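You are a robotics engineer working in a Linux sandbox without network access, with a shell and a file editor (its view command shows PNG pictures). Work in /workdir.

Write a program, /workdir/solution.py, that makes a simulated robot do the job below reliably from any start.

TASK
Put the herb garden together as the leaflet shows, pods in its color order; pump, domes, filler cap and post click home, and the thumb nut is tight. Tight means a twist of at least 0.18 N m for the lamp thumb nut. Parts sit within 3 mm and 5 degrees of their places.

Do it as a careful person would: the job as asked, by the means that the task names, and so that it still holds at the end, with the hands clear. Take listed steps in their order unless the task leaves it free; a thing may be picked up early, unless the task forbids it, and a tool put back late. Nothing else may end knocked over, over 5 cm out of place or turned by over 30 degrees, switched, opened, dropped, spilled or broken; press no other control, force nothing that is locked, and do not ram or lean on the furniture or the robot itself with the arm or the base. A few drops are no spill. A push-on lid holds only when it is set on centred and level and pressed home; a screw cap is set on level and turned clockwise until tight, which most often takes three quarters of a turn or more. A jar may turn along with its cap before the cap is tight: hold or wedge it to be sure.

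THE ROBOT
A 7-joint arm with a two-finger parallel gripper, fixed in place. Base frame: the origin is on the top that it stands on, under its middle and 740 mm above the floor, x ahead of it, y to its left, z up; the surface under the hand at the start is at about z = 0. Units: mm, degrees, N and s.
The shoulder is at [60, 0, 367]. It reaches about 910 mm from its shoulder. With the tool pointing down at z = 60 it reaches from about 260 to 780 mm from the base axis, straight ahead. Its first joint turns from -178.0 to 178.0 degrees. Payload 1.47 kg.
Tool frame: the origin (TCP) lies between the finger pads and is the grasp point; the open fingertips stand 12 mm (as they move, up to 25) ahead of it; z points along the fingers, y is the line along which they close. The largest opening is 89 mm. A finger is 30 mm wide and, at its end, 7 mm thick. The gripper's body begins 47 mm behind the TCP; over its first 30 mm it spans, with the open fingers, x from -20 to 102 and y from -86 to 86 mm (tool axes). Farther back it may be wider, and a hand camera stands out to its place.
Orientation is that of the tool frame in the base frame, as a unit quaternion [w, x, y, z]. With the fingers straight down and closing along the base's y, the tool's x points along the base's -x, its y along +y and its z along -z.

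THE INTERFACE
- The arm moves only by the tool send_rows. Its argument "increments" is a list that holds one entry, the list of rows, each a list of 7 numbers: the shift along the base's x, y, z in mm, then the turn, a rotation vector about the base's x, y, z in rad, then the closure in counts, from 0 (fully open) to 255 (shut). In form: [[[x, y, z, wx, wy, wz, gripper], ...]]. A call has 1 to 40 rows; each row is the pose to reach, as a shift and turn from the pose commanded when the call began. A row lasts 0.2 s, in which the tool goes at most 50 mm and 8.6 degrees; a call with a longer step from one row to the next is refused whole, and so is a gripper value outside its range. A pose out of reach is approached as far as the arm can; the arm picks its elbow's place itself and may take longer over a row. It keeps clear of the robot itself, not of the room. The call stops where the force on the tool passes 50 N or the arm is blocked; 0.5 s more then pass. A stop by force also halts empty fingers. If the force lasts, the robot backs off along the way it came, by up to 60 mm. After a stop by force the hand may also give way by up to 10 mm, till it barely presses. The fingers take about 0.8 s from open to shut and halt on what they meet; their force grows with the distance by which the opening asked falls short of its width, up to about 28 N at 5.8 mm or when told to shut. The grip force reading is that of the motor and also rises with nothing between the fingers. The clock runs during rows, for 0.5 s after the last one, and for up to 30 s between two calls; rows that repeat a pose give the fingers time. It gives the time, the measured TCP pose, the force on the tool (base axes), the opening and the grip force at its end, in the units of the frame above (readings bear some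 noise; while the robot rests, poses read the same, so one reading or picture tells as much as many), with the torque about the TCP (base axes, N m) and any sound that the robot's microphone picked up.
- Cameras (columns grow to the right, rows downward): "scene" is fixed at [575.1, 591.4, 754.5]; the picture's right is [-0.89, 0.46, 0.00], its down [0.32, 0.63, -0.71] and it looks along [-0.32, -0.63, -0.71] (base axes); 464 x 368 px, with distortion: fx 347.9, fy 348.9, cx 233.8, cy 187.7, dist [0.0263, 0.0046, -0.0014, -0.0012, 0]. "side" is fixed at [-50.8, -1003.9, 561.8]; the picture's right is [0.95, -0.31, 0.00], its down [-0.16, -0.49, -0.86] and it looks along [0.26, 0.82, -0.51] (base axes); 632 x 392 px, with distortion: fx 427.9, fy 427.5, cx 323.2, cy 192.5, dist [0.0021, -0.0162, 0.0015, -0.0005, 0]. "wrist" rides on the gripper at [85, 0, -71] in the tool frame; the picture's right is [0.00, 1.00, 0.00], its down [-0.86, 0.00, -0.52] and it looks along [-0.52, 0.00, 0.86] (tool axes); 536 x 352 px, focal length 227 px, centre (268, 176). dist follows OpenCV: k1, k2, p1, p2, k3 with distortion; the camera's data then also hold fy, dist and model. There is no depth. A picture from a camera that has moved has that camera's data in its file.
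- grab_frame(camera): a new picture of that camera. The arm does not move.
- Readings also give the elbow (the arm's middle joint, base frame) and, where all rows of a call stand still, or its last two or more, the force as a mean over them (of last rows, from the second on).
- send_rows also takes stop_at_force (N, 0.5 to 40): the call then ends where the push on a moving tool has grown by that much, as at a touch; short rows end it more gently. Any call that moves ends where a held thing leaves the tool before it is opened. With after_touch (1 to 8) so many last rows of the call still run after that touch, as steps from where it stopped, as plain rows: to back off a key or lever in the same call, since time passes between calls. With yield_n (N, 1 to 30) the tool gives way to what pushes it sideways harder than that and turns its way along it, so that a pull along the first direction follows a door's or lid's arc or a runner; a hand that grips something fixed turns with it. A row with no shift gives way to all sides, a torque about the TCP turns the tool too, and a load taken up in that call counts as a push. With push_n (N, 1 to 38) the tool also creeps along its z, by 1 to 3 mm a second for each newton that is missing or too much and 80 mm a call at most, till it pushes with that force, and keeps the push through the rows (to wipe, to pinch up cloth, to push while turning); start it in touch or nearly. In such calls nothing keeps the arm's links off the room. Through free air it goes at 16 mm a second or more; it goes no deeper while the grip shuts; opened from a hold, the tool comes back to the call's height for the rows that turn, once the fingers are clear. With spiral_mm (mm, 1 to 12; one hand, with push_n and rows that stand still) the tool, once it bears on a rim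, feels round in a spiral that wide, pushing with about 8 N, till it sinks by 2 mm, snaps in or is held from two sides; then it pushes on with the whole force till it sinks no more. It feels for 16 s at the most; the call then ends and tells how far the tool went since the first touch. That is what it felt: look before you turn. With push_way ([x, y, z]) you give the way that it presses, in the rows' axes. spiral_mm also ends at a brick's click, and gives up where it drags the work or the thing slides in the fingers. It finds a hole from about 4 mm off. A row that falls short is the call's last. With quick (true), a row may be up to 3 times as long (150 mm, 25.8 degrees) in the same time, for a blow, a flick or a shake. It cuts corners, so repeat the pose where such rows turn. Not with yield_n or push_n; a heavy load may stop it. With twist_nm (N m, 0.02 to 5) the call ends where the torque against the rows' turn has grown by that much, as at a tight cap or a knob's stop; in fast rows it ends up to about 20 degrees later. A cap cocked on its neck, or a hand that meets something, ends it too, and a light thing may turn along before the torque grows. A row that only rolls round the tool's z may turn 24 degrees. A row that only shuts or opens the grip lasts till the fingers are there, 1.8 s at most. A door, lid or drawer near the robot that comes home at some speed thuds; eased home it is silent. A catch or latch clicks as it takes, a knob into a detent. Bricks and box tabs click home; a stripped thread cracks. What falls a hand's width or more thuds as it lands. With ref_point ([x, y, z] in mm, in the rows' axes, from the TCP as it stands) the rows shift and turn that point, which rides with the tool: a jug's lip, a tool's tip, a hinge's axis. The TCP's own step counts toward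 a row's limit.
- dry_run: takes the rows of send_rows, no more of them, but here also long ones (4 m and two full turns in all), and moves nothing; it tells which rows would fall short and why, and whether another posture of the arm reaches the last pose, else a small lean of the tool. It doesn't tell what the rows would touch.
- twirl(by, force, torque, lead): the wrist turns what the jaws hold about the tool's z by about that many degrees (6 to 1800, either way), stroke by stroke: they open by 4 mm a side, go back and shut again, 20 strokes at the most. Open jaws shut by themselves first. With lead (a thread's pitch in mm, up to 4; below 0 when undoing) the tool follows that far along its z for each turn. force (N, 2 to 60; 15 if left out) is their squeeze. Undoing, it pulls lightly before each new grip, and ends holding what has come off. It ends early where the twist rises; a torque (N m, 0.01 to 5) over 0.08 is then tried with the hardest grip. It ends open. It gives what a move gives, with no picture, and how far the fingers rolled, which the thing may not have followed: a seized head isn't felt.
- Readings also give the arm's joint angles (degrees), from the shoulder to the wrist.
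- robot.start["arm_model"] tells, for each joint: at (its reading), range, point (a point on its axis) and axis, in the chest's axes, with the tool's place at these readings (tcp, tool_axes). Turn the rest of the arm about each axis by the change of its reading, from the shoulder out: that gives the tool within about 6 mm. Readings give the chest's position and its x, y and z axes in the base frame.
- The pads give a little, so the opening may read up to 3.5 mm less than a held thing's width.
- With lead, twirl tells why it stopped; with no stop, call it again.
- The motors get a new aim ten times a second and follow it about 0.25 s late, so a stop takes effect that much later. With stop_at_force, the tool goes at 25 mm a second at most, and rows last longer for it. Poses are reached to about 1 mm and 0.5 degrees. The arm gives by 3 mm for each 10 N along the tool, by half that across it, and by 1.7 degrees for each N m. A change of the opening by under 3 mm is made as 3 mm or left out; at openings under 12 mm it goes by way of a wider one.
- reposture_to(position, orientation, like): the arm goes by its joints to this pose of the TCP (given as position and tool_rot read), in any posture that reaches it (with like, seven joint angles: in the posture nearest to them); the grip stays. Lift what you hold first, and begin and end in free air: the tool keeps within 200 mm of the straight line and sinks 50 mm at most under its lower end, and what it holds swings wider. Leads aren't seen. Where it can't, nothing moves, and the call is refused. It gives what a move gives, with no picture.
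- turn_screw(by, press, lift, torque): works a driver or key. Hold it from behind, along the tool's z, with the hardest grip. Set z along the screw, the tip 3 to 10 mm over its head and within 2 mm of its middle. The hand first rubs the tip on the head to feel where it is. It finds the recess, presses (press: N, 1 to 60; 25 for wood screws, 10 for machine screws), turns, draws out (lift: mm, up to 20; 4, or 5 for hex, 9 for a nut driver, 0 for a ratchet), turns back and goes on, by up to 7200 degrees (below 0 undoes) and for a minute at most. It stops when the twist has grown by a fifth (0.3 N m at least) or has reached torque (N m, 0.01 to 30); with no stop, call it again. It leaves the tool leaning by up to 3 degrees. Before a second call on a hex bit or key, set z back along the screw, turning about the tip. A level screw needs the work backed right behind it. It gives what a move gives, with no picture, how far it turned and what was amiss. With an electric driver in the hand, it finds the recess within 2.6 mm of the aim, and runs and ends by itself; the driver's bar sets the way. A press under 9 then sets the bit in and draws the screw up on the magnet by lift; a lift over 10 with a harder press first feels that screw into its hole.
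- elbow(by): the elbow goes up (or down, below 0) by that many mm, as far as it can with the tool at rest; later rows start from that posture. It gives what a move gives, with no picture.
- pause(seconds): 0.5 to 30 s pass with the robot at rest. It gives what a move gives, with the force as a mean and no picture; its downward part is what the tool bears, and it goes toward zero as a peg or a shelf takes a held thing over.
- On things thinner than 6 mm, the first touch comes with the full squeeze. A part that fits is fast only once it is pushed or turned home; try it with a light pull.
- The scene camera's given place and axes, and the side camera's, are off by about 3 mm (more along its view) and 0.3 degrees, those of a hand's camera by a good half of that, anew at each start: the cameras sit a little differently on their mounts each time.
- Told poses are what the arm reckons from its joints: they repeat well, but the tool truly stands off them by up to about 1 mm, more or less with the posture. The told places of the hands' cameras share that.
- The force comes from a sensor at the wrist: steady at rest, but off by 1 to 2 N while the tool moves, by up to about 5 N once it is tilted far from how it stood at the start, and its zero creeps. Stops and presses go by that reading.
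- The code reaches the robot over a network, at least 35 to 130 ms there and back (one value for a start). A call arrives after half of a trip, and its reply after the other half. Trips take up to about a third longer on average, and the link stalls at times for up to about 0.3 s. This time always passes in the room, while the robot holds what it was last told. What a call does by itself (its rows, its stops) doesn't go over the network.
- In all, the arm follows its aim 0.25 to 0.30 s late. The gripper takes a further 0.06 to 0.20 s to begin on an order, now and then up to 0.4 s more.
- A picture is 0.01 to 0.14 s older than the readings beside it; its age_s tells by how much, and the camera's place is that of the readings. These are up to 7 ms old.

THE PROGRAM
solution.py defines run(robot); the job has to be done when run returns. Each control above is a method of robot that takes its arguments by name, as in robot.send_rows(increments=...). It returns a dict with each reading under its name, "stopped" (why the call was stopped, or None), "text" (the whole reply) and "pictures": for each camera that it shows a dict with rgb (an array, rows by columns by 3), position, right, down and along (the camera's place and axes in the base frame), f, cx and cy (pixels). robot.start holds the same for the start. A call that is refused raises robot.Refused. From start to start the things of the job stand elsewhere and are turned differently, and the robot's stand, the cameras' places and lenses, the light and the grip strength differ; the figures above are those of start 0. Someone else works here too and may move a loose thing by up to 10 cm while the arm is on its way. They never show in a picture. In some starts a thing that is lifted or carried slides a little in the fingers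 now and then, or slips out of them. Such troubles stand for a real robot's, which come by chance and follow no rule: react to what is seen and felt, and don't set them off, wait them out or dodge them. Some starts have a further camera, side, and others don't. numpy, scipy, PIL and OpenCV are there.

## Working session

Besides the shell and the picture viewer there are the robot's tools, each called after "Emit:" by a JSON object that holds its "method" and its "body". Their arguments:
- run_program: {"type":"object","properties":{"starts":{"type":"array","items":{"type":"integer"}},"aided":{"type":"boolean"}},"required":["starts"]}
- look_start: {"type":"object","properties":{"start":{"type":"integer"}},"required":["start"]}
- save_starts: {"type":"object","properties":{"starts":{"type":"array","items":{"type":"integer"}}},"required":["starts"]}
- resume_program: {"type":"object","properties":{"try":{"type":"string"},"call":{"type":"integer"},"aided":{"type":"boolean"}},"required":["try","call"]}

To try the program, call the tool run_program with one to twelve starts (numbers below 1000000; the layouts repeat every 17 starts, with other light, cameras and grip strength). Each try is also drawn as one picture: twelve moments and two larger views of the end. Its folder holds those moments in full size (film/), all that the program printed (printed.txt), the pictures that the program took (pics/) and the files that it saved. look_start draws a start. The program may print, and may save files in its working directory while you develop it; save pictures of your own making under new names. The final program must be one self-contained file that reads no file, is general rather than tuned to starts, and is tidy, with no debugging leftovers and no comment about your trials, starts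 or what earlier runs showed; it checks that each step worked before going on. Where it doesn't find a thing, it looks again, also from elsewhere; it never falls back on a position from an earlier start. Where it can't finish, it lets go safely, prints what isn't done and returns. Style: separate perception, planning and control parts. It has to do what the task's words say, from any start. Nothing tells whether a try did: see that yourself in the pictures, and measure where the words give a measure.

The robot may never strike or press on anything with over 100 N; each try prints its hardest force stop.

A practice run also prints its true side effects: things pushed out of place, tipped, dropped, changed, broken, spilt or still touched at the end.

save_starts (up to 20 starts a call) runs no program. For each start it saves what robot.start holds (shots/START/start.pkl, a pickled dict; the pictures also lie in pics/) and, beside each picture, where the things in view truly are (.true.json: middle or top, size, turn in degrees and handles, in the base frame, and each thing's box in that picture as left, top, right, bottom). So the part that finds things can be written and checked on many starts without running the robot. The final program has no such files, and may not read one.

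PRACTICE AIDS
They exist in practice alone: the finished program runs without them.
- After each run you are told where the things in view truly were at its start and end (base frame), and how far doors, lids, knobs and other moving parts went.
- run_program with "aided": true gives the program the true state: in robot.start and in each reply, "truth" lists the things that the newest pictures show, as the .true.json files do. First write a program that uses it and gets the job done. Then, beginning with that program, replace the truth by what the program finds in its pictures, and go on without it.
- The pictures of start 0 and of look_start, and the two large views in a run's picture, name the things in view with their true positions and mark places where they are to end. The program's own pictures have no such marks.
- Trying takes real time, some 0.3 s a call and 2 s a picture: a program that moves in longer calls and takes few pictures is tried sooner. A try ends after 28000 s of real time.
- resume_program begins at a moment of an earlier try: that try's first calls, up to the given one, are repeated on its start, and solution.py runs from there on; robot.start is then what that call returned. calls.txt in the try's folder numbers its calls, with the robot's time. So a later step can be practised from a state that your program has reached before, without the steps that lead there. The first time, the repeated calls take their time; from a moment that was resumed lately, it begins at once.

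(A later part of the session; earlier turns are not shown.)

```bash
cd /workdir && cat src/c_perc.py
```

```text
# =============================================================================
# 2. Perception
# =============================================================================

# Each paint's range of hue (None: neutral), saturation and brightness.
PAINTS = {
    "white": (None, (-1, 0.17), (0.36, 2)),
    "grey": (None, (-1, 0.19), (0.11, 0.58)),
    "dark": (None, (-1, 0.24), (0.05, 0.42)),
    "black": (None, (-1, 0.42), (-1, 0.21)),
    "metal": (None, (-1, 0.28), (0.15, 2)),
    "brown": (None, (-1, 2), (-1, 0.27)),
    "hole": (None, (-1, 2), (-1, 0.3)),
    "wood": ((24, 43), (0.3, 0.78), (0.1, 2)),
    "lit wood": ((24, 43), (0.3, 0.72), (0.2, 2)),
    "shade": (None, (-1, 0.24), (0.27, 2)),
    "sky": ((160, 228), (0.05, 0.42), (0.36, 2)),
    "blue": ((205, 240), (0.45, 2), (0.12, 2)),
    "teal": ((155, 196), (0.3, 2), (0.12, 2)),
    "green": ((95, 148), (0.33, 2), (0.15, 2)),
    "purple": ((252, 310), (0.27, 2), (0.15, 2)),
    "yellow": ((43, 66), (0.58, 2), (0.25, 2)),
    "red": ((-14, 14), (0.42, 2), (0.2, 2)),
    "orange": ((14, 31), (0.63, 2), (0.25, 2)),
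}
IN_SHADE = {"white": "shade"}       # what a paint may look like where little light falls
WOOD_TINT = np.array([1.29, 1.0, 0.64])


def within(values, low, high, softness):
    """1 well inside a range, 0 well outside of it."""
    return np.clip(np.minimum(values - low, high - values) / (2 * softness) + 0.5, 0, 1)


def paint_map(rgb, paint):
    """How well each pixel of a picture (values 0 to 1) fits a paint."""
    if paint == "print":    # white with fine lines all over it
        paper = paint_map(rgb, "white")
        lines = cv2.morphologyEx(rgb[..., 1], cv2.MORPH_BLACKHAT, np.ones((5, 5), np.uint8)) > 0.06
        inked = cv2.GaussianBlur(np.float32(lines) * cv2.dilate(paper, np.ones((5, 5), np.uint8)), (0, 0), 14)
        return np.minimum(inked / 0.05, 1) * np.minimum(2 * cv2.GaussianBlur(paper, (0, 0), 4), 1)
    hue, saturation, value = cv2.split(cv2.cvtColor(rgb, cv2.COLOR_RGB2HSV))
    saturation = saturation * value / (value + 0.03)
    hues, saturations, values = PAINTS[paint]
    if hues is None:    # shade is bluish, so a cool tint counts for less
        fit, saturation = 1.0, saturation * (1 - 0.55 * within(hue, 150, 260, 15))
    else:
        half = (hues[1] - hues[0]) / 2
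        fit = within(wrap(hue - hues[0] - half), -half, half, 3)
    return fit * within(saturation, *saturations, 0.04) * within(value, *values, 0.04)


class Mount:
    """What is learnt about the hand camera: how it sits against what it is told to, and its colour balance."""

    def __init__(self):
        self.error = np.zeros(6)
        self.balance = np.ones(3, np.float32)

    def balance_on_wood(self, pictures):
        """Takes the colour cast out, by the wooden top that fills much of the pictures."""
        pixels = np.vstack([np.asarray(picture["rgb"], np.float32)[::4, ::4].reshape(-1, 3) for picture in pictures])
        hue, saturation, value = cv2.cvtColor(pixels[None], cv2.COLOR_RGB2HSV)[0].T
        wood = pixels[(hue > 15) & (hue < 50) & (saturation > 0.35) & (value > 50)]
        if len(wood) > 500:
            self.balance = np.clip(WOOD_TINT / np.median(wood / wood[:, 1:2], axis=0), 0.8, 1.25).astype(np.float32)


class View:
    """One picture of the hand camera, with the gripper as it stood."""

    def __init__(self, picture, tool, opening, mount):
        axes = np.c_[picture["right"], picture["down"], picture["along"]]
        self.told = pose(picture["position"], Rotation.from_matrix(axes).as_matrix())
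        self.focal, self.centre = picture["f"], np.array([picture["cx"], picture["cy"]]) - 0.5
        self.rgb = np.minimum(np.asarray(picture["rgb"], np.float32) / 255 * mount.balance, 1)
        self.lab = cv2.GaussianBlur(cv2.cvtColor(self.rgb, cv2.COLOR_RGB2Lab), (0, 0), 0.6)
        self.size = np.array(self.rgb.shape[1::-1])
        self.tool, self.mount = tool, mount
        self.gripper = Thing(gripper_kind(round(opening)), tool)
        self.framed = np.zeros(self.rgb.shape[:2], bool)
        self.framed[2:-16, 2:-2] = True
        self.open = self.framed & ~self._covered()
        self.maps = {}

    @property
    def camera(self):
        return self.told @ nudge(self.mount.error)

    @property
    def eye(self):
        return self.camera[:3, 3]

    def _covered(self):
        """Mask of the pixels that show the gripper."""
        width, height = self.size
        columns, rows = np.meshgrid(np.arange(0, width, 2) + 0.5, np.arange(0, height, 2) + 0.5)
        rays = np.c_[(np.c_[columns.ravel(), rows.ravel()] - self.centre) / self.focal, np.ones(rows.size)]
        back = inverse(self.tool) @ self.camera
        covered = self.gripper.kind.shape.hides(carry(back, 400 * rays), carry(back, 25 * rays), 1.0)
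        return cv2.resize(covered.reshape(rows.shape).astype(np.uint8), (width, height), None, 0, 0, 0).astype(bool)

    def project(self, points):
        camera = self.camera
        local = (np.asarray(points) - camera[:3, 3]) @ camera[:3, :3]
        return self.focal * local[..., :2] / np.maximum(local[..., 2:], 1e-3) + self.centre

    def index(self, points):
        """Row and column of the pixels that show the points; those outside fall on the masked border."""
        pixels = np.clip(self.project(points) + 0.5, 0, self.size - 1).astype(np.int32)
        return pixels[..., 1], pixels[..., 0]

    def shows(self, points):
        return self.open[self.index(points)]

    def fit_of(self, paints):
        """How well each pixel fits any of the paints; 0 where the gripper is."""
        if paints not in self.maps:
            self.maps[paints] = np.max([paint_map(self.rgb, paint) for paint in paints], axis=0) * self.open
        return self.maps[paints]

    def sample(self, image, pixels):
        pixels = pixels.astype(np.float32)
        return cv2.remap(image, pixels[..., 0], pixels[..., 1], cv2.INTER_CUBIC, borderMode=cv2.BORDER_REPLICATE)


# ---- Measuring a pose by edges ----------------------------------------------

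def hidden_by(things, target, points, eye):
    """Which of the points on a target some of the things hide from the eye."""
    hidden = np.zeros(len(points), bool)
    way = target.middle - eye
    for thing in things:
        nearest = eye + np.clip((thing.middle - eye) @ way / (way @ way), 0, 1) * way
        if np.linalg.norm(thing.middle - nearest) < thing.kind.radius + target.kind.radius:
            hidden |= thing.hides(points, eye, -0.3 if thing is target else 0.3)
    return hidden


class Edges:
    """A thing's edge points as one view should show them, and the picture's edges near each."""

    def __init__(self, view, thing, others, on_gripper=False):
        camera = view.camera
        eye = camera[:3, 3]
        points, tangents = thing.kind.shape.outline(carry(inverse(thing.pose), eye))
        points, tangents = carry(thing.pose, points), tangents @ thing.pose[:3, :3].T
        depth = (points - eye) @ camera[:3, 2]
        along = view.project(points + tangents) - view.project(points)
        keep = (depth > 30) & (np.linalg.norm(along, axis=1) * depth > 0.25 * view.focal)
        keep &= view.framed[view.index(points)]
        if not on_gripper:
            behind = keep & ~view.shows(points)
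            keep[behind] = (depth[behind] < 135) & ~view.gripper.hides(points[behind], eye, -1.5)
        keep[keep] = ~hidden_by([thing, *(other for other in others if other is not thing)], thing, points[keep], eye)
        self.view, self.points, self.tangents = view, points[keep], tangents[keep]
        self.pixels, self.along = view.project(self.points), unit(along[keep])
        self.normals = np.c_[-self.along[:, 1], self.along[:, 0]]
        local = np.c_[view.focal * self.normals, -(self.normals * (self.pixels - view.centre)).sum(axis=1)]
        self.slopes = (local / depth[keep, None]) @ camera[:3, :3].T

    def gains(self, frame):
        """Pixels that each point moves across its edge for each mm and degree along and about a frame's axes."""
        moments = np.cross(self.points - frame[:3, 3], self.slopes)
        return np.c_[self.slopes @ frame[:3, :3], np.radians(moments @ frame[:3, :3])]

    def marks(self, reach):
        """Offsets (pixels) and strengths (0 to 1) of the picture's edges across each point."""
        steps = np.arange(-reach - 1, reach + 1.1, 0.5)
        if not len(self.points):
            return np.zeros((2, 0, len(steps) - 4))
        line = self.pixels[:, None] + steps[:, None] * self.normals[:, None]
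        left, middle, right = (self.view.sample(self.view.lab, line + s * self.along[:, None]) for s in (-1, 0, 1))
        mean = (left + middle + right) / 3
        across = np.linalg.norm(mean[:, 2:] - mean[:, :-2], axis=2)
        along = np.linalg.norm(right - left, axis=2)[:, 2:-2] / 2
        before, here, after = across[:, :-2], across[:, 1:-1] + 1e-6, across[:, 2:]
        offsets = steps[2:-2] + 0.25 * np.clip((after - before) / np.maximum(2 * here - before - after, 1e-6), -1, 1)
        strongest = cv2.dilate(here, np.ones((1, 11), np.uint8))
        strength = here ** 2 / (here ** 2 + 2.0 ** 2) * np.clip(1 - (along / here) ** 2, 0, 1)
        strength *= np.minimum(2.5 * here / strongest, 1) ** 2
        return offsets, strength * ((here >= after) & (here > before))


def nearest_marks(edges, width):
    """Offset and weight of the picture's edge that each point belongs to."""
    offsets, strengths = (np.vstack(part) for part in zip(*(e.marks(3) for e in edges)))
    weights = strengths * np.exp(-0.5 * (offsets / width) ** 2)
    best = np.arange(len(weights)), weights.argmax(axis=1)
    return offsets[best], weights[best]


def best_shift(edges, frame, doubt):
    """Tries a grid of motions within the doubt; gives the one that lies best on edges and the grid's steps."""
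    gains = np.vstack([e.gains(frame) for e in edges])
    gain = np.sqrt((gains ** 2).mean(axis=0)) * 1.5
    counts = np.minimum(np.floor(gain * doubt / 0.8), 8).astype(int)
    counts[np.argsort(gain * doubt)[:3]] = 0
    steps = doubt / np.maximum(counts, 1)
    grid = np.array(list(itertools.product(*(np.arange(-n, n + 1) for n in counts)))) * steps
    moves = grid @ gains.T
    reach = int(min(np.abs(moves).max() + 2, 40))
    width = max(0.7, 0.5 * (gain * steps * (counts > 0)).max())
    strengths = np.vstack([e.marks(reach)[1] for e in edges])
    spread = np.zeros_like(strengths)
    for shift in range(-int(5 * width), int(5 * width) + 1):
        spread = np.maximum(spread, np.roll(strengths, shift, axis=1) * np.exp(-0.5 * (shift / 2 / width) ** 2))
    columns = np.clip(np.round(2 * (moves + reach)), 0, spread.shape[1] - 1).astype(int)
    scores = spread[np.arange(len(gains)), columns].mean(axis=1)
    scores -= 0.02 * ((grid / np.maximum(doubt, 1e-9)) ** 2).sum(axis=1)
    return grid[scores.argmax()], np.where(counts > 0, steps, doubt), width


class Fit:
    """How a model lies on the pictures: the share of its edge points that met an edge, their number, and
    how far (mm) the frame's origin may be off."""

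    def __init__(self, support=0.0, count=0, spread=np.inf):
        self.support, self.count, self.spread = support, count, spread


def align(things, views, others, frame, doubt):
    """Moves a rigid group of things onto the pictures' edges.

    doubt tells how far (mm, degrees) the group may be off along and about the frame's axes.
    """
    doubt, moved = np.array(doubt, float), np.zeros(6)
    starts = [thing.pose for thing in things]

    def edges_after(motion):
        for thing, start in zip(things, starts):
            thing.pose = frame @ nudge(motion) @ inverse(frame) @ start
        return [Edges(view, thing, [*things, *others]) for view in views for thing in things]

    left, width = doubt, np.inf
    for _ in range(3):
        edges = edges_after(moved)
        if sum(len(e.points) for e in edges) < 8:
            return Fit()
        if width > 0.7:
            shift, left, width = best_shift(edges, frame @ pose(moved[:3]), left)
            moved = moved + shift
    stiffness = np.diag((0.6 / np.maximum(doubt, 1e-4)) ** 2)
    for width in (1.2, 0.8, 0.6):
        edges = edges_after(moved)
        if sum(len(e.points) for e in edges) < 8:
            return Fit()
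        gains = np.vstack([e.gains(frame @ pose(moved[:3])) for e in edges])
        offsets, weights = nearest_marks(edges, width)
        normal = gains.T @ (gains * weights[:, None]) + stiffness
        moved = moved + np.linalg.solve(normal, gains.T @ (weights * offsets) - stiffness @ moved)
    edges_after(moved)
    return Fit(weights.mean(), len(weights), 0.5 * np.sqrt(np.linalg.eigvalsh(np.linalg.inv(normal)[:3, :3]).max()))


def likeness_of(thing, view, others):
    """A kind that has a thing's edges exactly where a view shows them, in the tool's frame. The edges that
    other things hide stay as they are modelled."""
    edges, shape = Edges(view, thing, []), Shape().box(0, 0, 0, 0)
    offsets, weights = nearest_marks([edges], 1.0)
    hidden = hidden_by(others, thing, edges.points, view.eye)
    points = edges.points + edges.slopes * (offsets * ~hidden / (edges.slopes ** 2).sum(axis=1))[:, None]
    keep = hidden | (weights > 0.25)
    shape.edge(carry(inverse(view.tool), points[keep]), edges.tangents[keep] @ view.tool[:3, :3])
    return Kind(thing.kind.name, shape)


def level_frame(thing):
    return pose(thing.middle)


def level_doubt(thing, shift, degrees):
    """Doubt about a thing that rests on something level; a standing round one has no turn to find."""
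    spins = thing.kind.period == 0 and abs(thing.pose[2, 2]) > 0.9
    return shift, shift, 0, 0, 0, 0 if spins else degrees


def calibrate(mount, things, views, others):
    """Finds the camera's mounting error from the open fingers and from things that many views show."""
    prior = np.r_[0.2 / np.array([2, 2, 2.5, 0.25, 0.25, 0.25]), np.full(3 * len(things), 0.02)]
    for width, finger_width in ((2.5, 0), (1.5, 0), (1.0, 0), (0.7, 0), (0.7, 2), (0.6, 1.2), (0.6, 0.8), (0.6, 0.6)):
        sights = [(Edges(view, thing, others), width, number) for number, thing in enumerate(things) for view in views]
        if finger_width:
            sights += [(Edges(view, Thing(OPEN_FINGERS, view.tool), [], True), finger_width, None) for view in views[::2]]
        normal, pull = np.diag(prior ** 2), -prior ** 2 * np.r_[mount.error, np.zeros(3 * len(things))]
        for edges, reach, number in sights:
            gains = np.zeros((len(edges.points), len(prior)))
            gains[:, :6] = -edges.gains(edges.view.camera)
            if number is not None:
                gains[:, 6 + 3 * number:9 + 3 * number] = edges.gains(level_frame(things[number]))[:, (0, 1, 5)]
            offsets, weights = nearest_marks([edges], reach)
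            normal, pull = normal + gains.T @ (gains * weights[:, None]), pull + gains.T @ (weights * offsets)
        step = np.linalg.solve(normal, pull)
        mount.error = mount.error + step[:6]
        for thing, (x, y, yaw) in zip(things, step[6:].reshape(-1, 3)):
            frame = level_frame(thing)
            thing.pose = frame @ upright(x, y, 0, yaw) @ inverse(frame) @ thing.pose


# ---- Finding things by their paint ------------------------------------------

def painted_part(kind):
    """The kind without its unpainted solids, and without those that mirror the table while it stands."""
    shape = Shape()
    shape.boxes = [box for box in kind.shape.boxes if box[-1] not in (None, "metal")]
    shape.cones = [cone for cone in kind.shape.cones if cone[-1]]
    return Kind(kind.name, shape)


class Template:
    """A kind in its stance, with its middle over the origin: spots that show its paints, and spots round it that don't."""

    def __init__(self, kind):
        painted, rest, rng = painted_part(kind), kind.stance, np.random.default_rng(0)
        middle = carry(rest, painted.middle)
        self.kind, self.rest = kind, shifted(rest, (-middle[0], -middle[1], 0))
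        self.middle, self.radius = np.array([0, 0, middle[2]]), painted.radius
        self.period = kind.period if abs(rest[2, 2]) > 0.99 else 360
        thing = Thing(painted, self.rest)
        points, paints = painted.shape.skin(np.clip(self.radius / 16, 2.5, 9))
        keep = np.ones(len(points), bool)
        for x, y, radius, _ in kind.shape.bores:
            keep &= np.hypot(points[:, 0] - x, points[:, 1] - y) > radius + 2
        points, paints = carry(self.rest, points[keep]), paints[keep]
        nudges = 1.2 * np.array([(1, 0, 0), (-1, 0, 0), (0, 1, 0), (0, -1, 0)])
        on_top = ~thing.hides(points, 1e5 * UP) & np.all([self._over(thing, points + n) for n in nudges], axis=0)

        def some(spots, count):
            return spots[rng.permutation(len(spots))[:count]]

        tops = [paint for paint in sorted(set(paints[on_top])) if (paints[on_top] == paint).sum() > 1]
        self.paints = tuple(sorted(set(paints)))
        self.groups = [((paint,), some(points[on_top & (paints == paint)], 30), 0.55 / len(tops)) for paint in tops]
        self.groups.append((self.paints, some(self.middle + 0.9 * (points - self.middle), 40), 0.45))
        margin = max(9, self.radius / 8)
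        around = points[rng.integers(len(points), size=3000)] + rng.uniform(-margin, margin, (3000, 3)) * (1, 1, 0)
        around = around[(thing.distance(around) > 0.4 * margin) & ~self._over(thing, around)]
        slants = [turn("z", heading) @ (250, 0, 500) for heading in range(0, 360, 45)]
        backed = np.sum([thing.hides(around - slant, around + slant) for slant in slants], axis=0)
        around = around[backed <= np.median(backed)]
        self.groups.append((tuple(tops), some(around, 50), -0.6))
        if kind.shape.bores:
            mouths = carry(self.rest, [(x, y, z) for x, y, _, z in kind.shape.bores])
            rims = [(x, y, z) + (radius + 3) * turn("z", heading)[:, 0]
                    for x, y, radius, z in kind.shape.bores for heading in range(0, 360, 60)]
            self.groups += [(tuple(tops), mouths, -0.25), (tuple(tops), carry(self.rest, rims), 0.25)]
        self.width = float(np.ptp(points[:, :2], axis=0).min())

    @staticmethod
    def _over(thing, points):
        """Which points lie over or under the thing."""
        return thing.hides(points * (1, 1, 0) - 5 * UP, 1e5 * UP, 0.0)

    def pose_at(self, place, yaw):
        return pose(place, turn("z", yaw)) @ self.rest

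    def sights(self, places, views, others):
        """For each view: the places at which it may show the thing, and how much it counts there."""
        result, middles = [], places + self.middle
        for view in views:
            eye = view.eye
            if self.radius > 60:
                near = unit(middles - eye) @ view.camera[:3, 2] > 0.5
            else:
                near = view.shows(middles)
                for thing in others:
                    near[near] = ~thing.hides(middles[near], eye)
            if near.any():
                result.append((view, near, (300 / np.linalg.norm(middles[near] - eye, axis=1)) ** 3))
        return result

    def match(self, places, yaw, sights, groups=None):
        """How well the views' colours fit the thing at each of the places; about 0.8 for a true one."""
        score = np.zeros(len(places))
        for paints, spots, share in groups or self.groups:
            fitting, shown = np.full(len(places), 0.005 if share < 0 else 0.0), np.full(len(places), 0.01)
            for view, near, weight in sights:
                index = view.index(places[near, None] + spots @ turn("z", yaw).T)
                fitting[near] += weight * view.fit_of(paints)[index].mean(axis=1)
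                shown[near] += weight * view.open[index].mean(axis=1)
            score += share * fitting / shown
        return score

    def proposals(self, views, others, places, step, count):
        """The best matches among a grid of places, as (match, pose)."""
        core = self.middle + 0.2 * self.width * np.array([(1, 0, 0), (-1, 0, 0), (0, 1, 0), (0, -1, 0), (0, 0, 0)])
        places = places[self.match(places, 0, self.sights(places, views, []), [(self.paints, core, 1.0)]) > 0.25]
        sights = self.sights(places, views, others)
        turn_step = float(np.clip(np.degrees(1.6 * step / self.radius), 6, 20))
        yaws = np.arange(0, self.period or 1, turn_step)
        matches = np.array([self.match(places, yaw, sights) for yaw in yaws])
        found = []
        while matches.size and len(found) < count and matches.max() > 0.2:
            row, column = np.unravel_index(matches.argmax(), matches.shape)
            found.append(self._sharpen(places[column], yaws[row], step, turn_step, views, others))
            close = np.linalg.norm(places - places[column], axis=1) < 0.6 * self.width
            matches[np.ix_(np.abs(wrap(yaws - yaws[row], self.period or 360)) < 40, close)] = 0
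        return found

    def _sharpen(self, place, yaw, step, turn_step, views, others):
        shifts = np.linspace(-step, step, 5)
        places = place + np.array([(x, y, 0) for x in shifts for y in shifts])
        sights = self.sights(places, views, others)
        yaws = yaw + np.linspace(-turn_step, turn_step, 5) if self.period else [0.0]
        matches = np.array([self.match(places, one, sights) for one in yaws])
        row, column = np.unravel_index(matches.argmax(), matches.shape)
        return matches.max(), self.pose_at(places[column], yaws[row])


@functools.lru_cache(maxsize=None)
def template_of(kind):
    return Template(kind)


class Sighting:
    """A thing that the pictures may show, and how good the evidence is."""

    def __init__(self, thing, match, fit):
        self.thing, self.match, self.fit = thing, match, fit
        self.score = match + fit.support


def grid_of(centre, radius, step):
    """Level grid of places round a centre."""
    line = span(-radius, radius, step)
    grid = np.stack(np.meshgrid(line, line, [0.0]), axis=-1).reshape(-1, 3)
    return centre + grid[np.hypot(grid[:, 0], grid[:, 1]) <= radius]


def views_of(thing, views):
    return [view for view in views if view.shows(carry(thing.pose, thing.kind.skin[::7])).any()]


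def search(template, views, scene, count):
    """Sightings of a kind that stands on the table as the kit is laid out, best first."""
    step, others = float(np.clip(template.width / 8, 3.5, 16)), scene.blinds
    places = scene.vacant(grid_of(np.zeros(3), 1000, step))
    sightings = []
    for match, frame in template.proposals(views, others, places, step, count):
        thing = Thing(template.kind, frame)
        doubt = level_doubt(thing, max(1.5 * step, template.radius / 5), 8)
        sightings.append(Sighting(thing, match, align([thing], views_of(thing, views), others, level_frame(thing), doubt)))
    return sorted(sightings, key=lambda sighting: -sighting.score)
```

```bash
cd /workdir && cat src/c_scene.py src/c_seek.py
```

```text
# ---- The whole scene --------------------------------------------------------

def table_outline(views):
    """Corners of the wooden top that the views show."""
    step, line = 10.0, np.arange(-1100.0, 1100.0, 10.0)
    places = np.stack(np.meshgrid(line, line, [0.0]), axis=-1)[:, :, 0]
    wood, seen = np.zeros((2, len(line), len(line)))
    for view in views:
        index = view.index(places)
        wood += view.fit_of(("wood",))[index]
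        seen += view.open[index]
    mask = cv2.morphologyEx((wood > 0.5 * seen).astype(np.uint8), cv2.MORPH_OPEN, np.ones((5, 5), np.uint8))
    patches = cv2.findContours(mask, cv2.RETR_EXTERNAL, cv2.CHAIN_APPROX_SIMPLE)[0]
    if not patches:
        return None
    largest = max(map(cv2.contourArea, patches))
    outline = np.vstack([patch for patch in patches if cv2.contourArea(patch) > 0.25 * largest])
    return cv2.boxPoints(cv2.minAreaRect(outline)) * step + line[0]


def sides_of(corners):
    """Middle, inward normal and length of each side of a convex outline."""
    for a, b in zip(corners, np.roll(corners, 1, axis=0)):
        normal = unit(np.array([a[1] - b[1], b[0] - a[0]]))
        yield (a + b) / 2, normal * np.sign((corners.mean(axis=0) - a) @ normal), np.linalg.norm(b - a)


class Scene:
    """What is known of the table: the fixtures, the loose parts, and the parts that are built in."""

    def __init__(self, outline):
        self.outline = outline
        self.top, self.stand = Thing(TABLE, np.eye(4)), Thing(STAND, np.eye(4))
        long_sides = sorted(sides_of(outline), key=lambda side: -side[2])[:2]
        middle, normal, _ = max(long_sides, key=lambda side: -side[0] @ side[1])
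        wall = Thing(WALL, upright(*(middle + 5 * normal), 0, np.degrees(np.arctan2(normal[0], -normal[1]))))
        self.fixtures, self.loose, self.built = [self.top, self.stand, wall], [], []
        self.shunned = []       # tool poses at which something has gone wrong

    @property
    def things(self):
        return self.fixtures + self.loose + self.built

    @property
    def blinds(self):
        """The things that may hide others."""
        return [thing for thing in self.things if thing.kind not in (TABLE, WALL)]

    def without(self, part):
        """The scene less one part."""
        rest = copy.copy(self)
        rest.loose, rest.built = ([thing for thing in things if thing is not part] for things in (self.loose, self.built))
        return rest

    def all_of(self, kind):
        return [thing for thing in self.things if thing.kind is kind]

    def loose_of(self, kind):
        return [part for part in self.loose if part.kind is kind]

    def first(self, kind):
        return next(iter(self.all_of(kind)), None)

    def lacking(self, kinds=tuple(KIT)):
        return [kind for kind in kinds if len(self.all_of(kind)) < KIT[kind]]

    def add(self, thing):
        if thing.kind is TANK:
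            self.built.insert(0, thing)
        else:
            (self.loose if thing.kind.bands else self.fixtures).append(thing)
        if thing.kind is LEAFLET:
            self.fixtures.append(Thing(LEAFLET_PROP, thing.pose @ inverse(LEAFLET.stance)))

    def on_table(self, places, margin=0.0):
        """Which places lie inside the table's outline by at least the margin."""
        return np.all([(places[:, :2] - middle) @ normal > margin for middle, normal, _ in sides_of(self.outline)], axis=0)

    def vacant(self, places):
        """Those of some places that lie on the table, and that no known thing stands on."""
        places = places[self.on_table(places, 5)]
        free = np.ones(len(places), bool)
        for thing in self.blinds:
            if thing.kind not in (RACK, HOLDER, *IN_HOLDER):
                near = free & (np.linalg.norm(places[:, :2] - thing.middle[:2], axis=1) < thing.kind.radius + 3)
                free[near] = thing.distance(places[near] + 8 * UP) > 3
        return places[free]


def credible(sighting):
    return sighting.match > 0.5 and sighting.fit.support > 0.3 and sighting.score > 1.08


def nearness(a, b):
    """Distance between two things; below 0 where they claim the same room."""
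    return min(other.distance(carry(one.pose, one.kind.skin)).min() for one, other in ((a, b), (b, a)))


def gather(scene, kinds, views):
    """Looks for what the scene lacks of some kinds, standing on the table, and adds the most credible sightings."""
    sightings, added = [], []
    for kind in scene.lacking(kinds):
        sightings += search(template_of(kind), views, scene, KIT[kind] - len(scene.all_of(kind)) + 3)
    for sighting in sorted(filter(credible, sightings), key=lambda sighting: -sighting.score):
        if scene.lacking([sighting.thing.kind]) and all(nearness(sighting.thing, thing) > -2 for thing in added):
            added.append(sighting.thing)
            scene.add(sighting.thing)


def best_of(kind, frames, views, others):
    """The one of some rough poses at which a kind lies best on the pictures' edges, with its support."""
    things = [Thing(kind, frame) for frame in frames]
    fits = [align([one], views_of(one, views), others, level_frame(one), level_doubt(one, 4, 5)) for one in things]
    return max(((fit.support, thing) for fit, thing in zip(fits, things)), key=lambda pair: pair[0], default=(0, None))


def find_rack(scene, views):
    """Finds the rack, which is as wooden as the table, by its row of dark holes."""
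    holes = [hole.thing.pose[:2, 3] for hole in search(template_of(RACK_HOLE), views, scene, 14) if hole.score > 1]
    frames, pitch = [], RACK_PLACES[1] - RACK_PLACES[0]
    for a, b in itertools.combinations(holes, 2):
        if abs(np.linalg.norm(b - a) - pitch) < 4:
            heading = np.degrees(np.arctan2(*(b - a)[::-1]))
            frames += [upright(*a, 0, heading) @ upright(-x, 0) for x in RACK_PLACES[:3]]
    support, rack = best_of(RACK, frames, views, scene.blinds)
    if support > 0.3:
        scene.add(rack)


def find_holder(scene, views):
    """Finds the gauge by its orange top, the post by its shiny top nearby, and the holder under the two."""
    best, found, post = 1.3, (), template_of(POST)
    for gauge in search(template_of(GAUGE), views, scene, 4)[:2]:
        frames = [gauge.thing.pose @ upright(0, 0, 0, yaw) @ inverse(IN_HOLDER[GAUGE]) for yaw in range(0, 360, 3)]
        places = np.array([frame[:3, 3] for frame in frames])
        matches = post.match(places, 0, post.sights(places, views, scene.blinds))
        frame = frames[matches.argmax()]
        group = [Thing(HOLDER, frame), Thing(POST, frame @ IN_HOLDER[POST]), gauge.thing]
        fit = align(group, views, scene.blinds, gauge.thing.pose, (1, 1, 0, 0, 0, 6))
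        if gauge.score + matches.max() + fit.support > best:
            best, found = gauge.score + matches.max() + fit.support, group
    for thing in found:
        scene.add(thing)


def find_again(scene, group, views, held=()):
    """Follows a rigid group of things that may have been shoved some way; tells whether the views show it."""
    others = [*(thing for thing in scene.blinds if thing not in group), *held]
    centre, best, motion = pose(group[0].middle), 0.33, None
    for (x, y, _), yaw in itertools.product(grid_of(np.zeros(3), 120, 40), (0, -20, 20)):
        start = centre @ upright(x, y, 0, yaw) @ inverse(centre)
        large = [Thing(thing.kind, start @ thing.pose) for thing in group if thing.kind.radius > 60]
        fit = align(large, views, others, level_frame(large[0]), (24, 24, 0, 0, 0, 11))
        if fit.count > 40 and fit.support > best:
            best, motion = fit.support, large[0].pose @ inverse(group[0].pose)
    for thing in group if motion is not None else ():
        thing.pose = motion @ thing.pose
    return motion is not None


def look_in_holder(scene, views):
    """Finds the gauge or the post back in the holder, wherever that has got to."""
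    holder = scene.first(HOLDER)
    inside = [part for part in scene.loose if part.kind in IN_HOLDER and holder.distance(part.pose[None, :3, 3])[0] < 0]
    if find_again(scene, [holder, *inside], views):
        for kind in scene.lacking(IN_HOLDER):
            sighting = sight_again(scene, Thing(kind, holder.pose @ IN_HOLDER[kind]), views, 2.0)
            if present(sighting):
                scene.add(sighting.thing)


def rest_on_rack(scene, part, views):
    """A part that stands in one of the rack's holes stands on the rack's floor."""
    for rack in scene.all_of(RACK):
        if part.pose[2, 3] < 1 and part.stands and rack.distance(part.pose[None, :3, 3] + 15 * UP)[0] < 0:
            part.pose = raised(part.pose, RACK_FLOOR)
            align([part], views_of(part, views), scene.blinds, level_frame(part), level_doubt(part, 5, 0))


def read_order(views, leaflet):
    """The pods' colours from left to right as the leaflet draws them, or None if they can't be made out."""
    shifts = grid_of(np.zeros(3), 7, 1.0)
    spots = carry(leaflet.pose, shifts[:, None, None] + LEAFLET_PODS[:, None] + grid_of(np.zeros(3), 2, 1.0))
    best, order = 0.45, None
    for view in views:
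        index = view.index(spots)
        fits = {colour: view.fit_of((colour,))[index].mean(axis=2) for colour in POD_COLOURS}
        for colours in itertools.permutations(POD_COLOURS):
            each = np.array([fits[colour][:, place] for place, colour in enumerate(colours)])
            score = (0.5 * each.mean(axis=0) + 0.5 * np.sort(each, axis=0)[1]).max()
            if score > best:
                best, order = score, colours
    return order


def read_table(scene, views):
    """Adds to the scene what it lacks and the views show standing on the table."""
    gather(scene, LARGE, views)
    if scene.lacking([HOLDER]):
        find_holder(scene, views)
    known = list(scene.loose)
    gather(scene, SMALL, views)
    if scene.lacking([RACK]):
        find_rack(scene, views)
    for part in scene.loose:
        if part not in known:
            rest_on_rack(scene, part, views)


# ---- Measuring again from close by ------------------------------------------

@functools.lru_cache(maxsize=None)
def fine_skin(kind):
    """Points close together on a kind, and the paint of each; the mouths of holes have none."""
    points, paints = kind.shape.skin(3.0)
    for x, y, radius, _ in kind.shape.bores:
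        paints[np.hypot(points[:, 0] - x, points[:, 1] - y) < radius + 2] = None
    return points, paints


def paint_share(thing, views, others):
    """How much of what the views should show of a thing has its paints."""
    points, coats = fine_skin(thing.kind)
    every = len(points) // 1200 + 1
    points, coats, fits = carry(thing.pose, points[::every]), coats[::every], [np.zeros(1)]
    for view in views:
        shown = view.shows(points) & ~hidden_by([thing, *others], thing, points, view.eye)
        fits += [view.fit_of((coat,))[view.index(points[shown & (coats == coat)])] for coat in set(coats) - {None}]
    return float(np.concatenate(fits).mean())


def sight_again(scene, thing, views, shift=4.0):
    """A new sighting of a thing near the place where it is known to be."""
    others, seen = [other for other in scene.blinds if other is not thing], Thing(thing.kind, thing.pose)
    fit = align([seen], views, others, level_frame(seen), level_doubt(seen, shift, shift))
    return Sighting(seen, paint_share(seen, views, others), fit)


def present(sighting):
    """Whether a sighting bears out that a thing is where it was thought to be."""
    painted = sighting.match > 0.2 or sighting.thing.kind is POST
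    return painted and sighting.fit.support > (0.3 if sighting.match > 0.75 else 0.42)


def measure_garden(scene, base, point, views, held=(), shift=4.0):
    """Measures the built-in parts as one, then the base that takes the next part at a point.
    Tells whether the views bear out where they are."""
    others = [*(thing for thing in scene.blinds if thing not in scene.built), *held]
    before = [thing.pose for thing in scene.built]
    fit = align(scene.built, views, others, pose(point), (shift, shift, 0, 0, 0, shift / 3))
    if fit.support < 0.25 or fit.count < 20:
        for thing, frame in zip(scene.built, before):
            thing.pose = frame
        return fit.count < 20
    if base is not scene.built[0]:
        align([base], views, others + scene.built, pose(point), (1, 1, 0, 0, 0, 0.4 if base.kind is DECK else 0))
    return True


def locate_garden(scene, point, views):
    """Measures the garden near a point, and seeks it round about if it is not where it was."""
    if not measure_garden(scene, scene.built[0], point, views):
        find_again(scene, scene.built, views)


def seated(scene, part, views):
    """Whether the views show a built-in part in its seat, and the deck lying level there."""
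    locate_garden(scene, part.middle, views)
    if part.kind is DECK:
        seen = Thing(DECK, part.pose)
        align([seen], views, [thing for thing in scene.blinds if thing is not part], level_frame(seen), (2, 2, 4, 5, 2, 1))
        if lean_of(seen.pose) > 2.2:
            return False
    return present(sight_again(scene, part, views, 2.0))


class Load:
    """A part in the fingers: the pose at which it was gripped, and its edges as the camera saw them then."""

    def __init__(self, part, grip, view, others):
        self.kind, self.grip, self.origin, self.attempts = part.kind, grip, part.pose, 0
        self.in_hand = self.gripped = inverse(view.tool) @ part.pose
        self.gripped[1, 3] -= (self.gripped @ grip.frame)[1, 3]
        seen = self.thing(view.tool)
        align([seen], [view], others, self._pads(view), (1.5, 0.5, 1.5, 0.5, 1.5, 0.5))
        self.likeness = likeness_of(seen, view, others)

    @staticmethod
    def _pads(view):
        """A frame between the pads whose y is the closing line and whose z points up."""
        closing = view.tool[:3, 1]
        across = unit(np.cross(closing, UP))
        return pose(carry(view.tool, (0, 0, 12)), np.c_[across, closing, np.cross(across, closing)])

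    def thing(self, tool):
        return Thing(self.kind, tool @ self.in_hand)

    def follow(self, view):
        """Takes in how far the part has slid since it was gripped; a slide that hardly shows is left out."""
        seen, pads = Thing(self.likeness, view.tool @ self.in_hand @ inverse(self.gripped)), self._pads(view)
        fit = align([seen], [view], [], pads, (3, 0.4, 8, 1, 4, 0.3))
        slide, edges = seen.pose @ inverse(view.tool), Edges(view, Thing(self.likeness, view.tool), [])
        pixels = dot(view.project(carry(slide, edges.points)) - edges.pixels, edges.normals)
        self.in_hand = self.gripped
        if fit.support > 0.3 and np.sqrt(np.mean(pixels ** 2)) > 0.6:
            ray = unit(pads[:3, 3] - view.eye)
            doubtful = np.clip(((slide @ pads)[:3, 3] - pads[:3, 3]) @ ray, -1.2, 1.2) * ray
            self.in_hand = inverse(view.tool) @ shifted(slide, -doubtful) @ view.tool @ self.gripped


# ---- Finding a part however it has fallen -----------------------------------

class Clues:
    """Where one view shows some paints that the known things don't account for."""

    def __init__(self, view, scene, paints):
        self.view, self.eye, size = view, view.eye, view.open.shape
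        pixels = np.indices(size)[::-1].reshape(2, -1).T
        rays = np.c_[(pixels - view.centre) / view.focal, np.ones(len(pixels))] @ view.camera[:3, :3].T
        over_table = scene.on_table(self.eye + rays * self.eye[2] / np.maximum(-rays[:, 2:], 1e-3)).reshape(size)
        known = np.where(over_table, view.fit_of(("lit wood",)), 1.0)
        self.depth = np.full(size, 1e4, np.float32)
        for thing in scene.blinds:
            points, coats = fine_skin(thing.kind)
            for coat in set(coats):
                spots, layer = carry(thing.pose, points[coats == coat]), np.full(size, 1e4, np.float32)
                np.minimum.at(layer, view.index(spots), np.linalg.norm(spots - self.eye, axis=1).astype(np.float32))
                layer = cv2.erode(layer, np.ones((5, 5), np.uint8))
                nearer = layer < self.depth
                self.depth[nearer] = layer[nearer]
                known[nearer] = view.fit_of((IN_SHADE.get(coat, coat),))[nearer] if coat else 1.0
        each = np.array([view.fit_of((paint,)) * (1 - 0.7 * known) for paint in paints], np.float32)
        self.any = cv2.GaussianBlur(each.max(axis=0), (0, 0), 0.8)
        self.each = np.array([np.maximum(cv2.GaussianBlur(one, (0, 0), 0.8), 0.25 * self.any) for one in each])

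    def sight(self, points):
        """The pixels that show the points, and which of the points nothing known hides."""
        index = self.view.index(points)
        return index, self.view.open[index] & (np.linalg.norm(points - self.eye, axis=-1) < self.depth[index] + 8)

    def around(self, corners):
        """How much of the paints shows just outside of the outlines of some sets of corners."""
        pixels, angles = self.view.project(corners), np.radians(np.arange(0, 360, 30))
        outermost = (pixels @ np.array([np.cos(angles), np.sin(angles)])).argmax(axis=1)
        starts = np.take_along_axis(pixels, outermost[..., None], axis=1)
        sides = np.roll(starts, -1, axis=1) - starts
        ring = (starts + 2.5 * unit(sides[..., ::-1] * (1, -1)))[:, :, None] + sides[:, :, None] * [[0.17], [0.5], [0.83]]
        ring = np.clip(ring + 0.5, 0, self.view.size - 1).astype(int)
        lengths = np.linalg.norm(sides, axis=2) + 1e-6
        return (self.any[ring[..., 1], ring[..., 0]].mean(axis=2) * lengths).sum(axis=1) / lengths.sum(axis=1)


class Seeker:
    """Seeks a kind at any pose, by laying its paints on the clues of some views."""

    def __init__(self, scene, kind, views):
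        self.scene, self.kind, self.rng = scene, kind, np.random.default_rng(len(views))
        points, coats = fine_skin(kind)
        paints = sorted(set(coats) - {None})
        counts = np.array([np.sum(coats == paint) for paint in paints]) ** 0.5
        chosen = [self.rng.choice(np.flatnonzero(coats == paint), int(90 * count / counts.sum()))
                  for paint, count in zip(paints, counts)]
        self.coats = np.concatenate([np.full(len(some), number) for number, some in enumerate(chosen)])
        spots = points[np.concatenate(chosen)]
        self.normals = unit(np.transpose([kind.shape.distance(spots + step) - kind.shape.distance(spots - step)
                                          for step in np.eye(3)]))
        self.spots = spots - kind.middle - 0.7 * self.normals
        outermost = {int((points @ way).argmax()) for way in self.rng.normal(size=(150, 3))}
        self.corners = points[sorted(outermost)] - kind.middle
        self.clues = [Clues(view, scene, paints) for view in views]

    def hot_spots(self, centre, radius):
        """Places within a radius of a centre at which the views agree on the paints, and how well they do."""
        step = float(np.clip(radius / 70, 4, 8))
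        places = grid_of(np.multiply(centre, (1, 1, 0)), radius, step)
        places, found = places[self.scene.on_table(places)], []
        for height in np.arange(6, 200, 1.5 * step):
            points, fitting, shown = places + height * UP, 0.0, 0.4
            for clues in self.clues:
                index, free = clues.sight(points)
                fitting, shown = fitting + free * clues.any[index], shown + free
            found.append(np.c_[points, fitting / shown - height / 4000][fitting > 0.2 * shown])
        found = np.vstack(found)
        return found[:, :3], found[:, 3]

    def rate(self, turns, middles, clues):
        """How well the part fits the clues at each of some poses."""
        spots, corners = (middles[:, None] + points @ turns.transpose(0, 2, 1) for points in (self.spots, self.corners))
        normals, total, weight = self.normals @ turns.transpose(0, 2, 1), 0.0, 0.3
        for clue in clues:
            index, free = clue.sight(spots)
            facing = np.clip(dot(normals, unit(clue.eye - middles)[:, None]) + 0.2, 0, 0.7)
            shares = facing * free / facing.sum(axis=1, keepdims=True)
            seen = shares.sum(axis=1)
            total = total + (shares * clue.each[(self.coats, *index)]).sum(axis=1) - 0.6 * seen * clue.around(corners)
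            weight = weight + seen
        return total / weight + np.minimum(corners[:, :, 2].min(axis=1) + 1, 0) / 25

    def climb(self, places, clues, leaning):
        """Poses near some places, at a rest or else leaning, at which the part fits the clues; best first."""
        rng, kind, tries, climbers = self.rng, self.kind, 2500, 24
        resting = np.array([rest[:3, :3] for rest in kind.rests])[rng.integers(len(kind.rests), size=tries)]
        leans = leaning * rng.normal(size=(tries, 3)) * rng.choice((0.25, 0.6, 2.0), (tries, 1))
        yaws = rng.uniform(0, 2 * np.pi, (tries, 1)) * UP
        turns = (Rotation.from_rotvec(yaws) * Rotation.from_rotvec(leans)).as_matrix() @ resting
        handles = rng.choice(self.spots, tries) * rng.uniform(0, 1, (tries, 1))
        middles = rng.choice(places, tries) - (turns @ handles[..., None])[..., 0]
        best = np.argsort(-self.rate(turns, middles, clues))[:climbers]
        turns, middles = turns[best], middles[best]
        for size in np.geomspace(max(6, kind.radius / 5), 0.7, 26):
            steps = size * rng.normal(size=(climbers, 9, 6)) * (rng.random((climbers, 9, 6)) < 0.5)
            steps[:, 0] = 0
            spins = Rotation.from_rotvec(steps[..., 3:].reshape(-1, 3) * (leaning, leaning, 1) * 1.6 / kind.radius)
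            turns = spins.as_matrix() @ np.repeat(turns, 9, axis=0)
            middles = (middles[:, None] + steps[..., :3]).reshape(-1, 3)
            ratings = self.rate(turns, middles, clues)
            best = 9 * np.arange(climbers) + ratings.reshape(climbers, 9).argmax(axis=1)
            turns, middles = turns[best], middles[best]
        frames = []
        for number in np.argsort(-ratings[best]):
            frame = pose(middles[number], turns[number]) @ pose(-kind.middle)
            if not any(alike(kind, frame, other) for other in frames):
                frames.append(frame)
        return frames

    def judge(self, part, fit, clues, leaning):
        """A sighting, marked down if the part would float, sink into something, or lean on nothing."""
        rooms = [nearness(part, thing) for thing in self.scene.blinds if not far_apart(part, thing)] + [20.0]
        floor = carry(part.pose, fine_skin(part.kind)[0])[:, 2].min()
        doubt = np.clip(abs(min(floor, *rooms)) - 3, 0, 10) / 30 + leaning * np.clip(min(rooms), 3, 12) / 60
        fit.support *= fit.count / (fit.count + 8 * len(clues))
        return Sighting(part, self.rate(part.pose[None, :3, :3], part.middle[None], clues)[0] - doubt, fit)

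    def polish(self, frame, clues, leaning):
        """The sightings that come of laying a rough pose on the edges."""
        kind, views, others = self.kind, [clue.view for clue in clues], self.scene.blinds
        part = Thing(kind, frame)
        for doubt in (3.0, 1.5) if leaning else ():
            lean = min(np.degrees(1.3 * doubt / kind.radius), 2 * doubt)
            twist = 4 * doubt if kind is POST else lean * (kind.period > 0)
            fit = align([part], views, others, part.pose @ pose(kind.middle), (doubt, doubt, doubt, lean, lean, twist))
        found = [self.judge(part, fit, clues, True)] if leaning else []
        level = at_rest(part, self.scene)
        if level:
            found.append(self.judge(level, align([level], views, others, level_frame(level), level_doubt(level, 3, 4)),
                                    clues, False))
        return found

    def sightings(self, centre, radius, count):
        """The best sighting at each of up to so many likely places within a radius of a centre; best first."""
        places, heats = self.hot_spots(centre, radius)
        found = []
        while len(found) < count and len(places):
            hottest = places[heats.argmax()]
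            near = np.linalg.norm(places - hottest, axis=1) < self.kind.radius + 15
            clues = sorted((clue for clue in self.clues if clue.sight(hottest)[1]),
                           key=lambda clue: np.linalg.norm(clue.eye - hottest))[:4]
            options = [sighting for leaning in (False, True)
                       for frame in self.climb(places[near & (heats > 0.6 * heats.max())], clues, leaning)[:6]
                       for sighting in self.polish(frame, clues, leaning)]
            found.append(max(options, key=lambda sighting: sighting.score))
            places, heats = places[~near], heats[~near]
        return sorted(found, key=lambda sighting: -sighting.score)


def far_apart(a, b):
    return np.linalg.norm(a.middle - b.middle) > a.kind.radius + b.kind.radius + 20


def alike(kind, a, b):
    """Whether two poses of a kind are much the same."""
    middle = pose(kind.middle)
    error = inverse(a @ middle) @ b @ middle
    twist = wrap(yaw_of(error), kind.period) if kind.period else 0
    return np.linalg.norm(error[:3, 3]) < 3 and lean_of(error) < np.degrees(5 / kind.radius) and abs(twist) < 12


def at_rest(part, scene):
    """The part set level on what is under it, if it lies nearly as it would rest there; else None."""
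    rest = part.kind.rests[part.rest]
    ups = [(rest @ spin)[2, :3] for spin in part.kind.spins]
    if part.kind.period == 0:
        ups = [np.r_[np.hypot(*rest[2, :2]) * unit(part.pose[2, :2]), rest[2, 2]]]
    tip = np.cross(part.pose[:3, :3] @ max(ups, key=lambda up: up @ part.pose[2, :3]), UP)
    if np.linalg.norm(tip) > min(0.2, 7 / part.kind.radius):
        return None
    centre = level_frame(part)
    level = Thing(part.kind, centre @ pose(rot=cv2.Rodrigues(tip)[0]) @ inverse(centre) @ part.pose)
    lowest = carry(level.pose, fine_skin(part.kind)[0])[:, 2].min()
    floors = [thing.pose[2, 3] + height for thing in scene.things if not far_apart(part, thing)
              for height in FLOORS.get(thing.kind, ())]
    drop = min((lowest - floor for floor in floors), key=abs)
    return Thing(part.kind, raised(level.pose, -drop)) if abs(drop) < 8 else None
```

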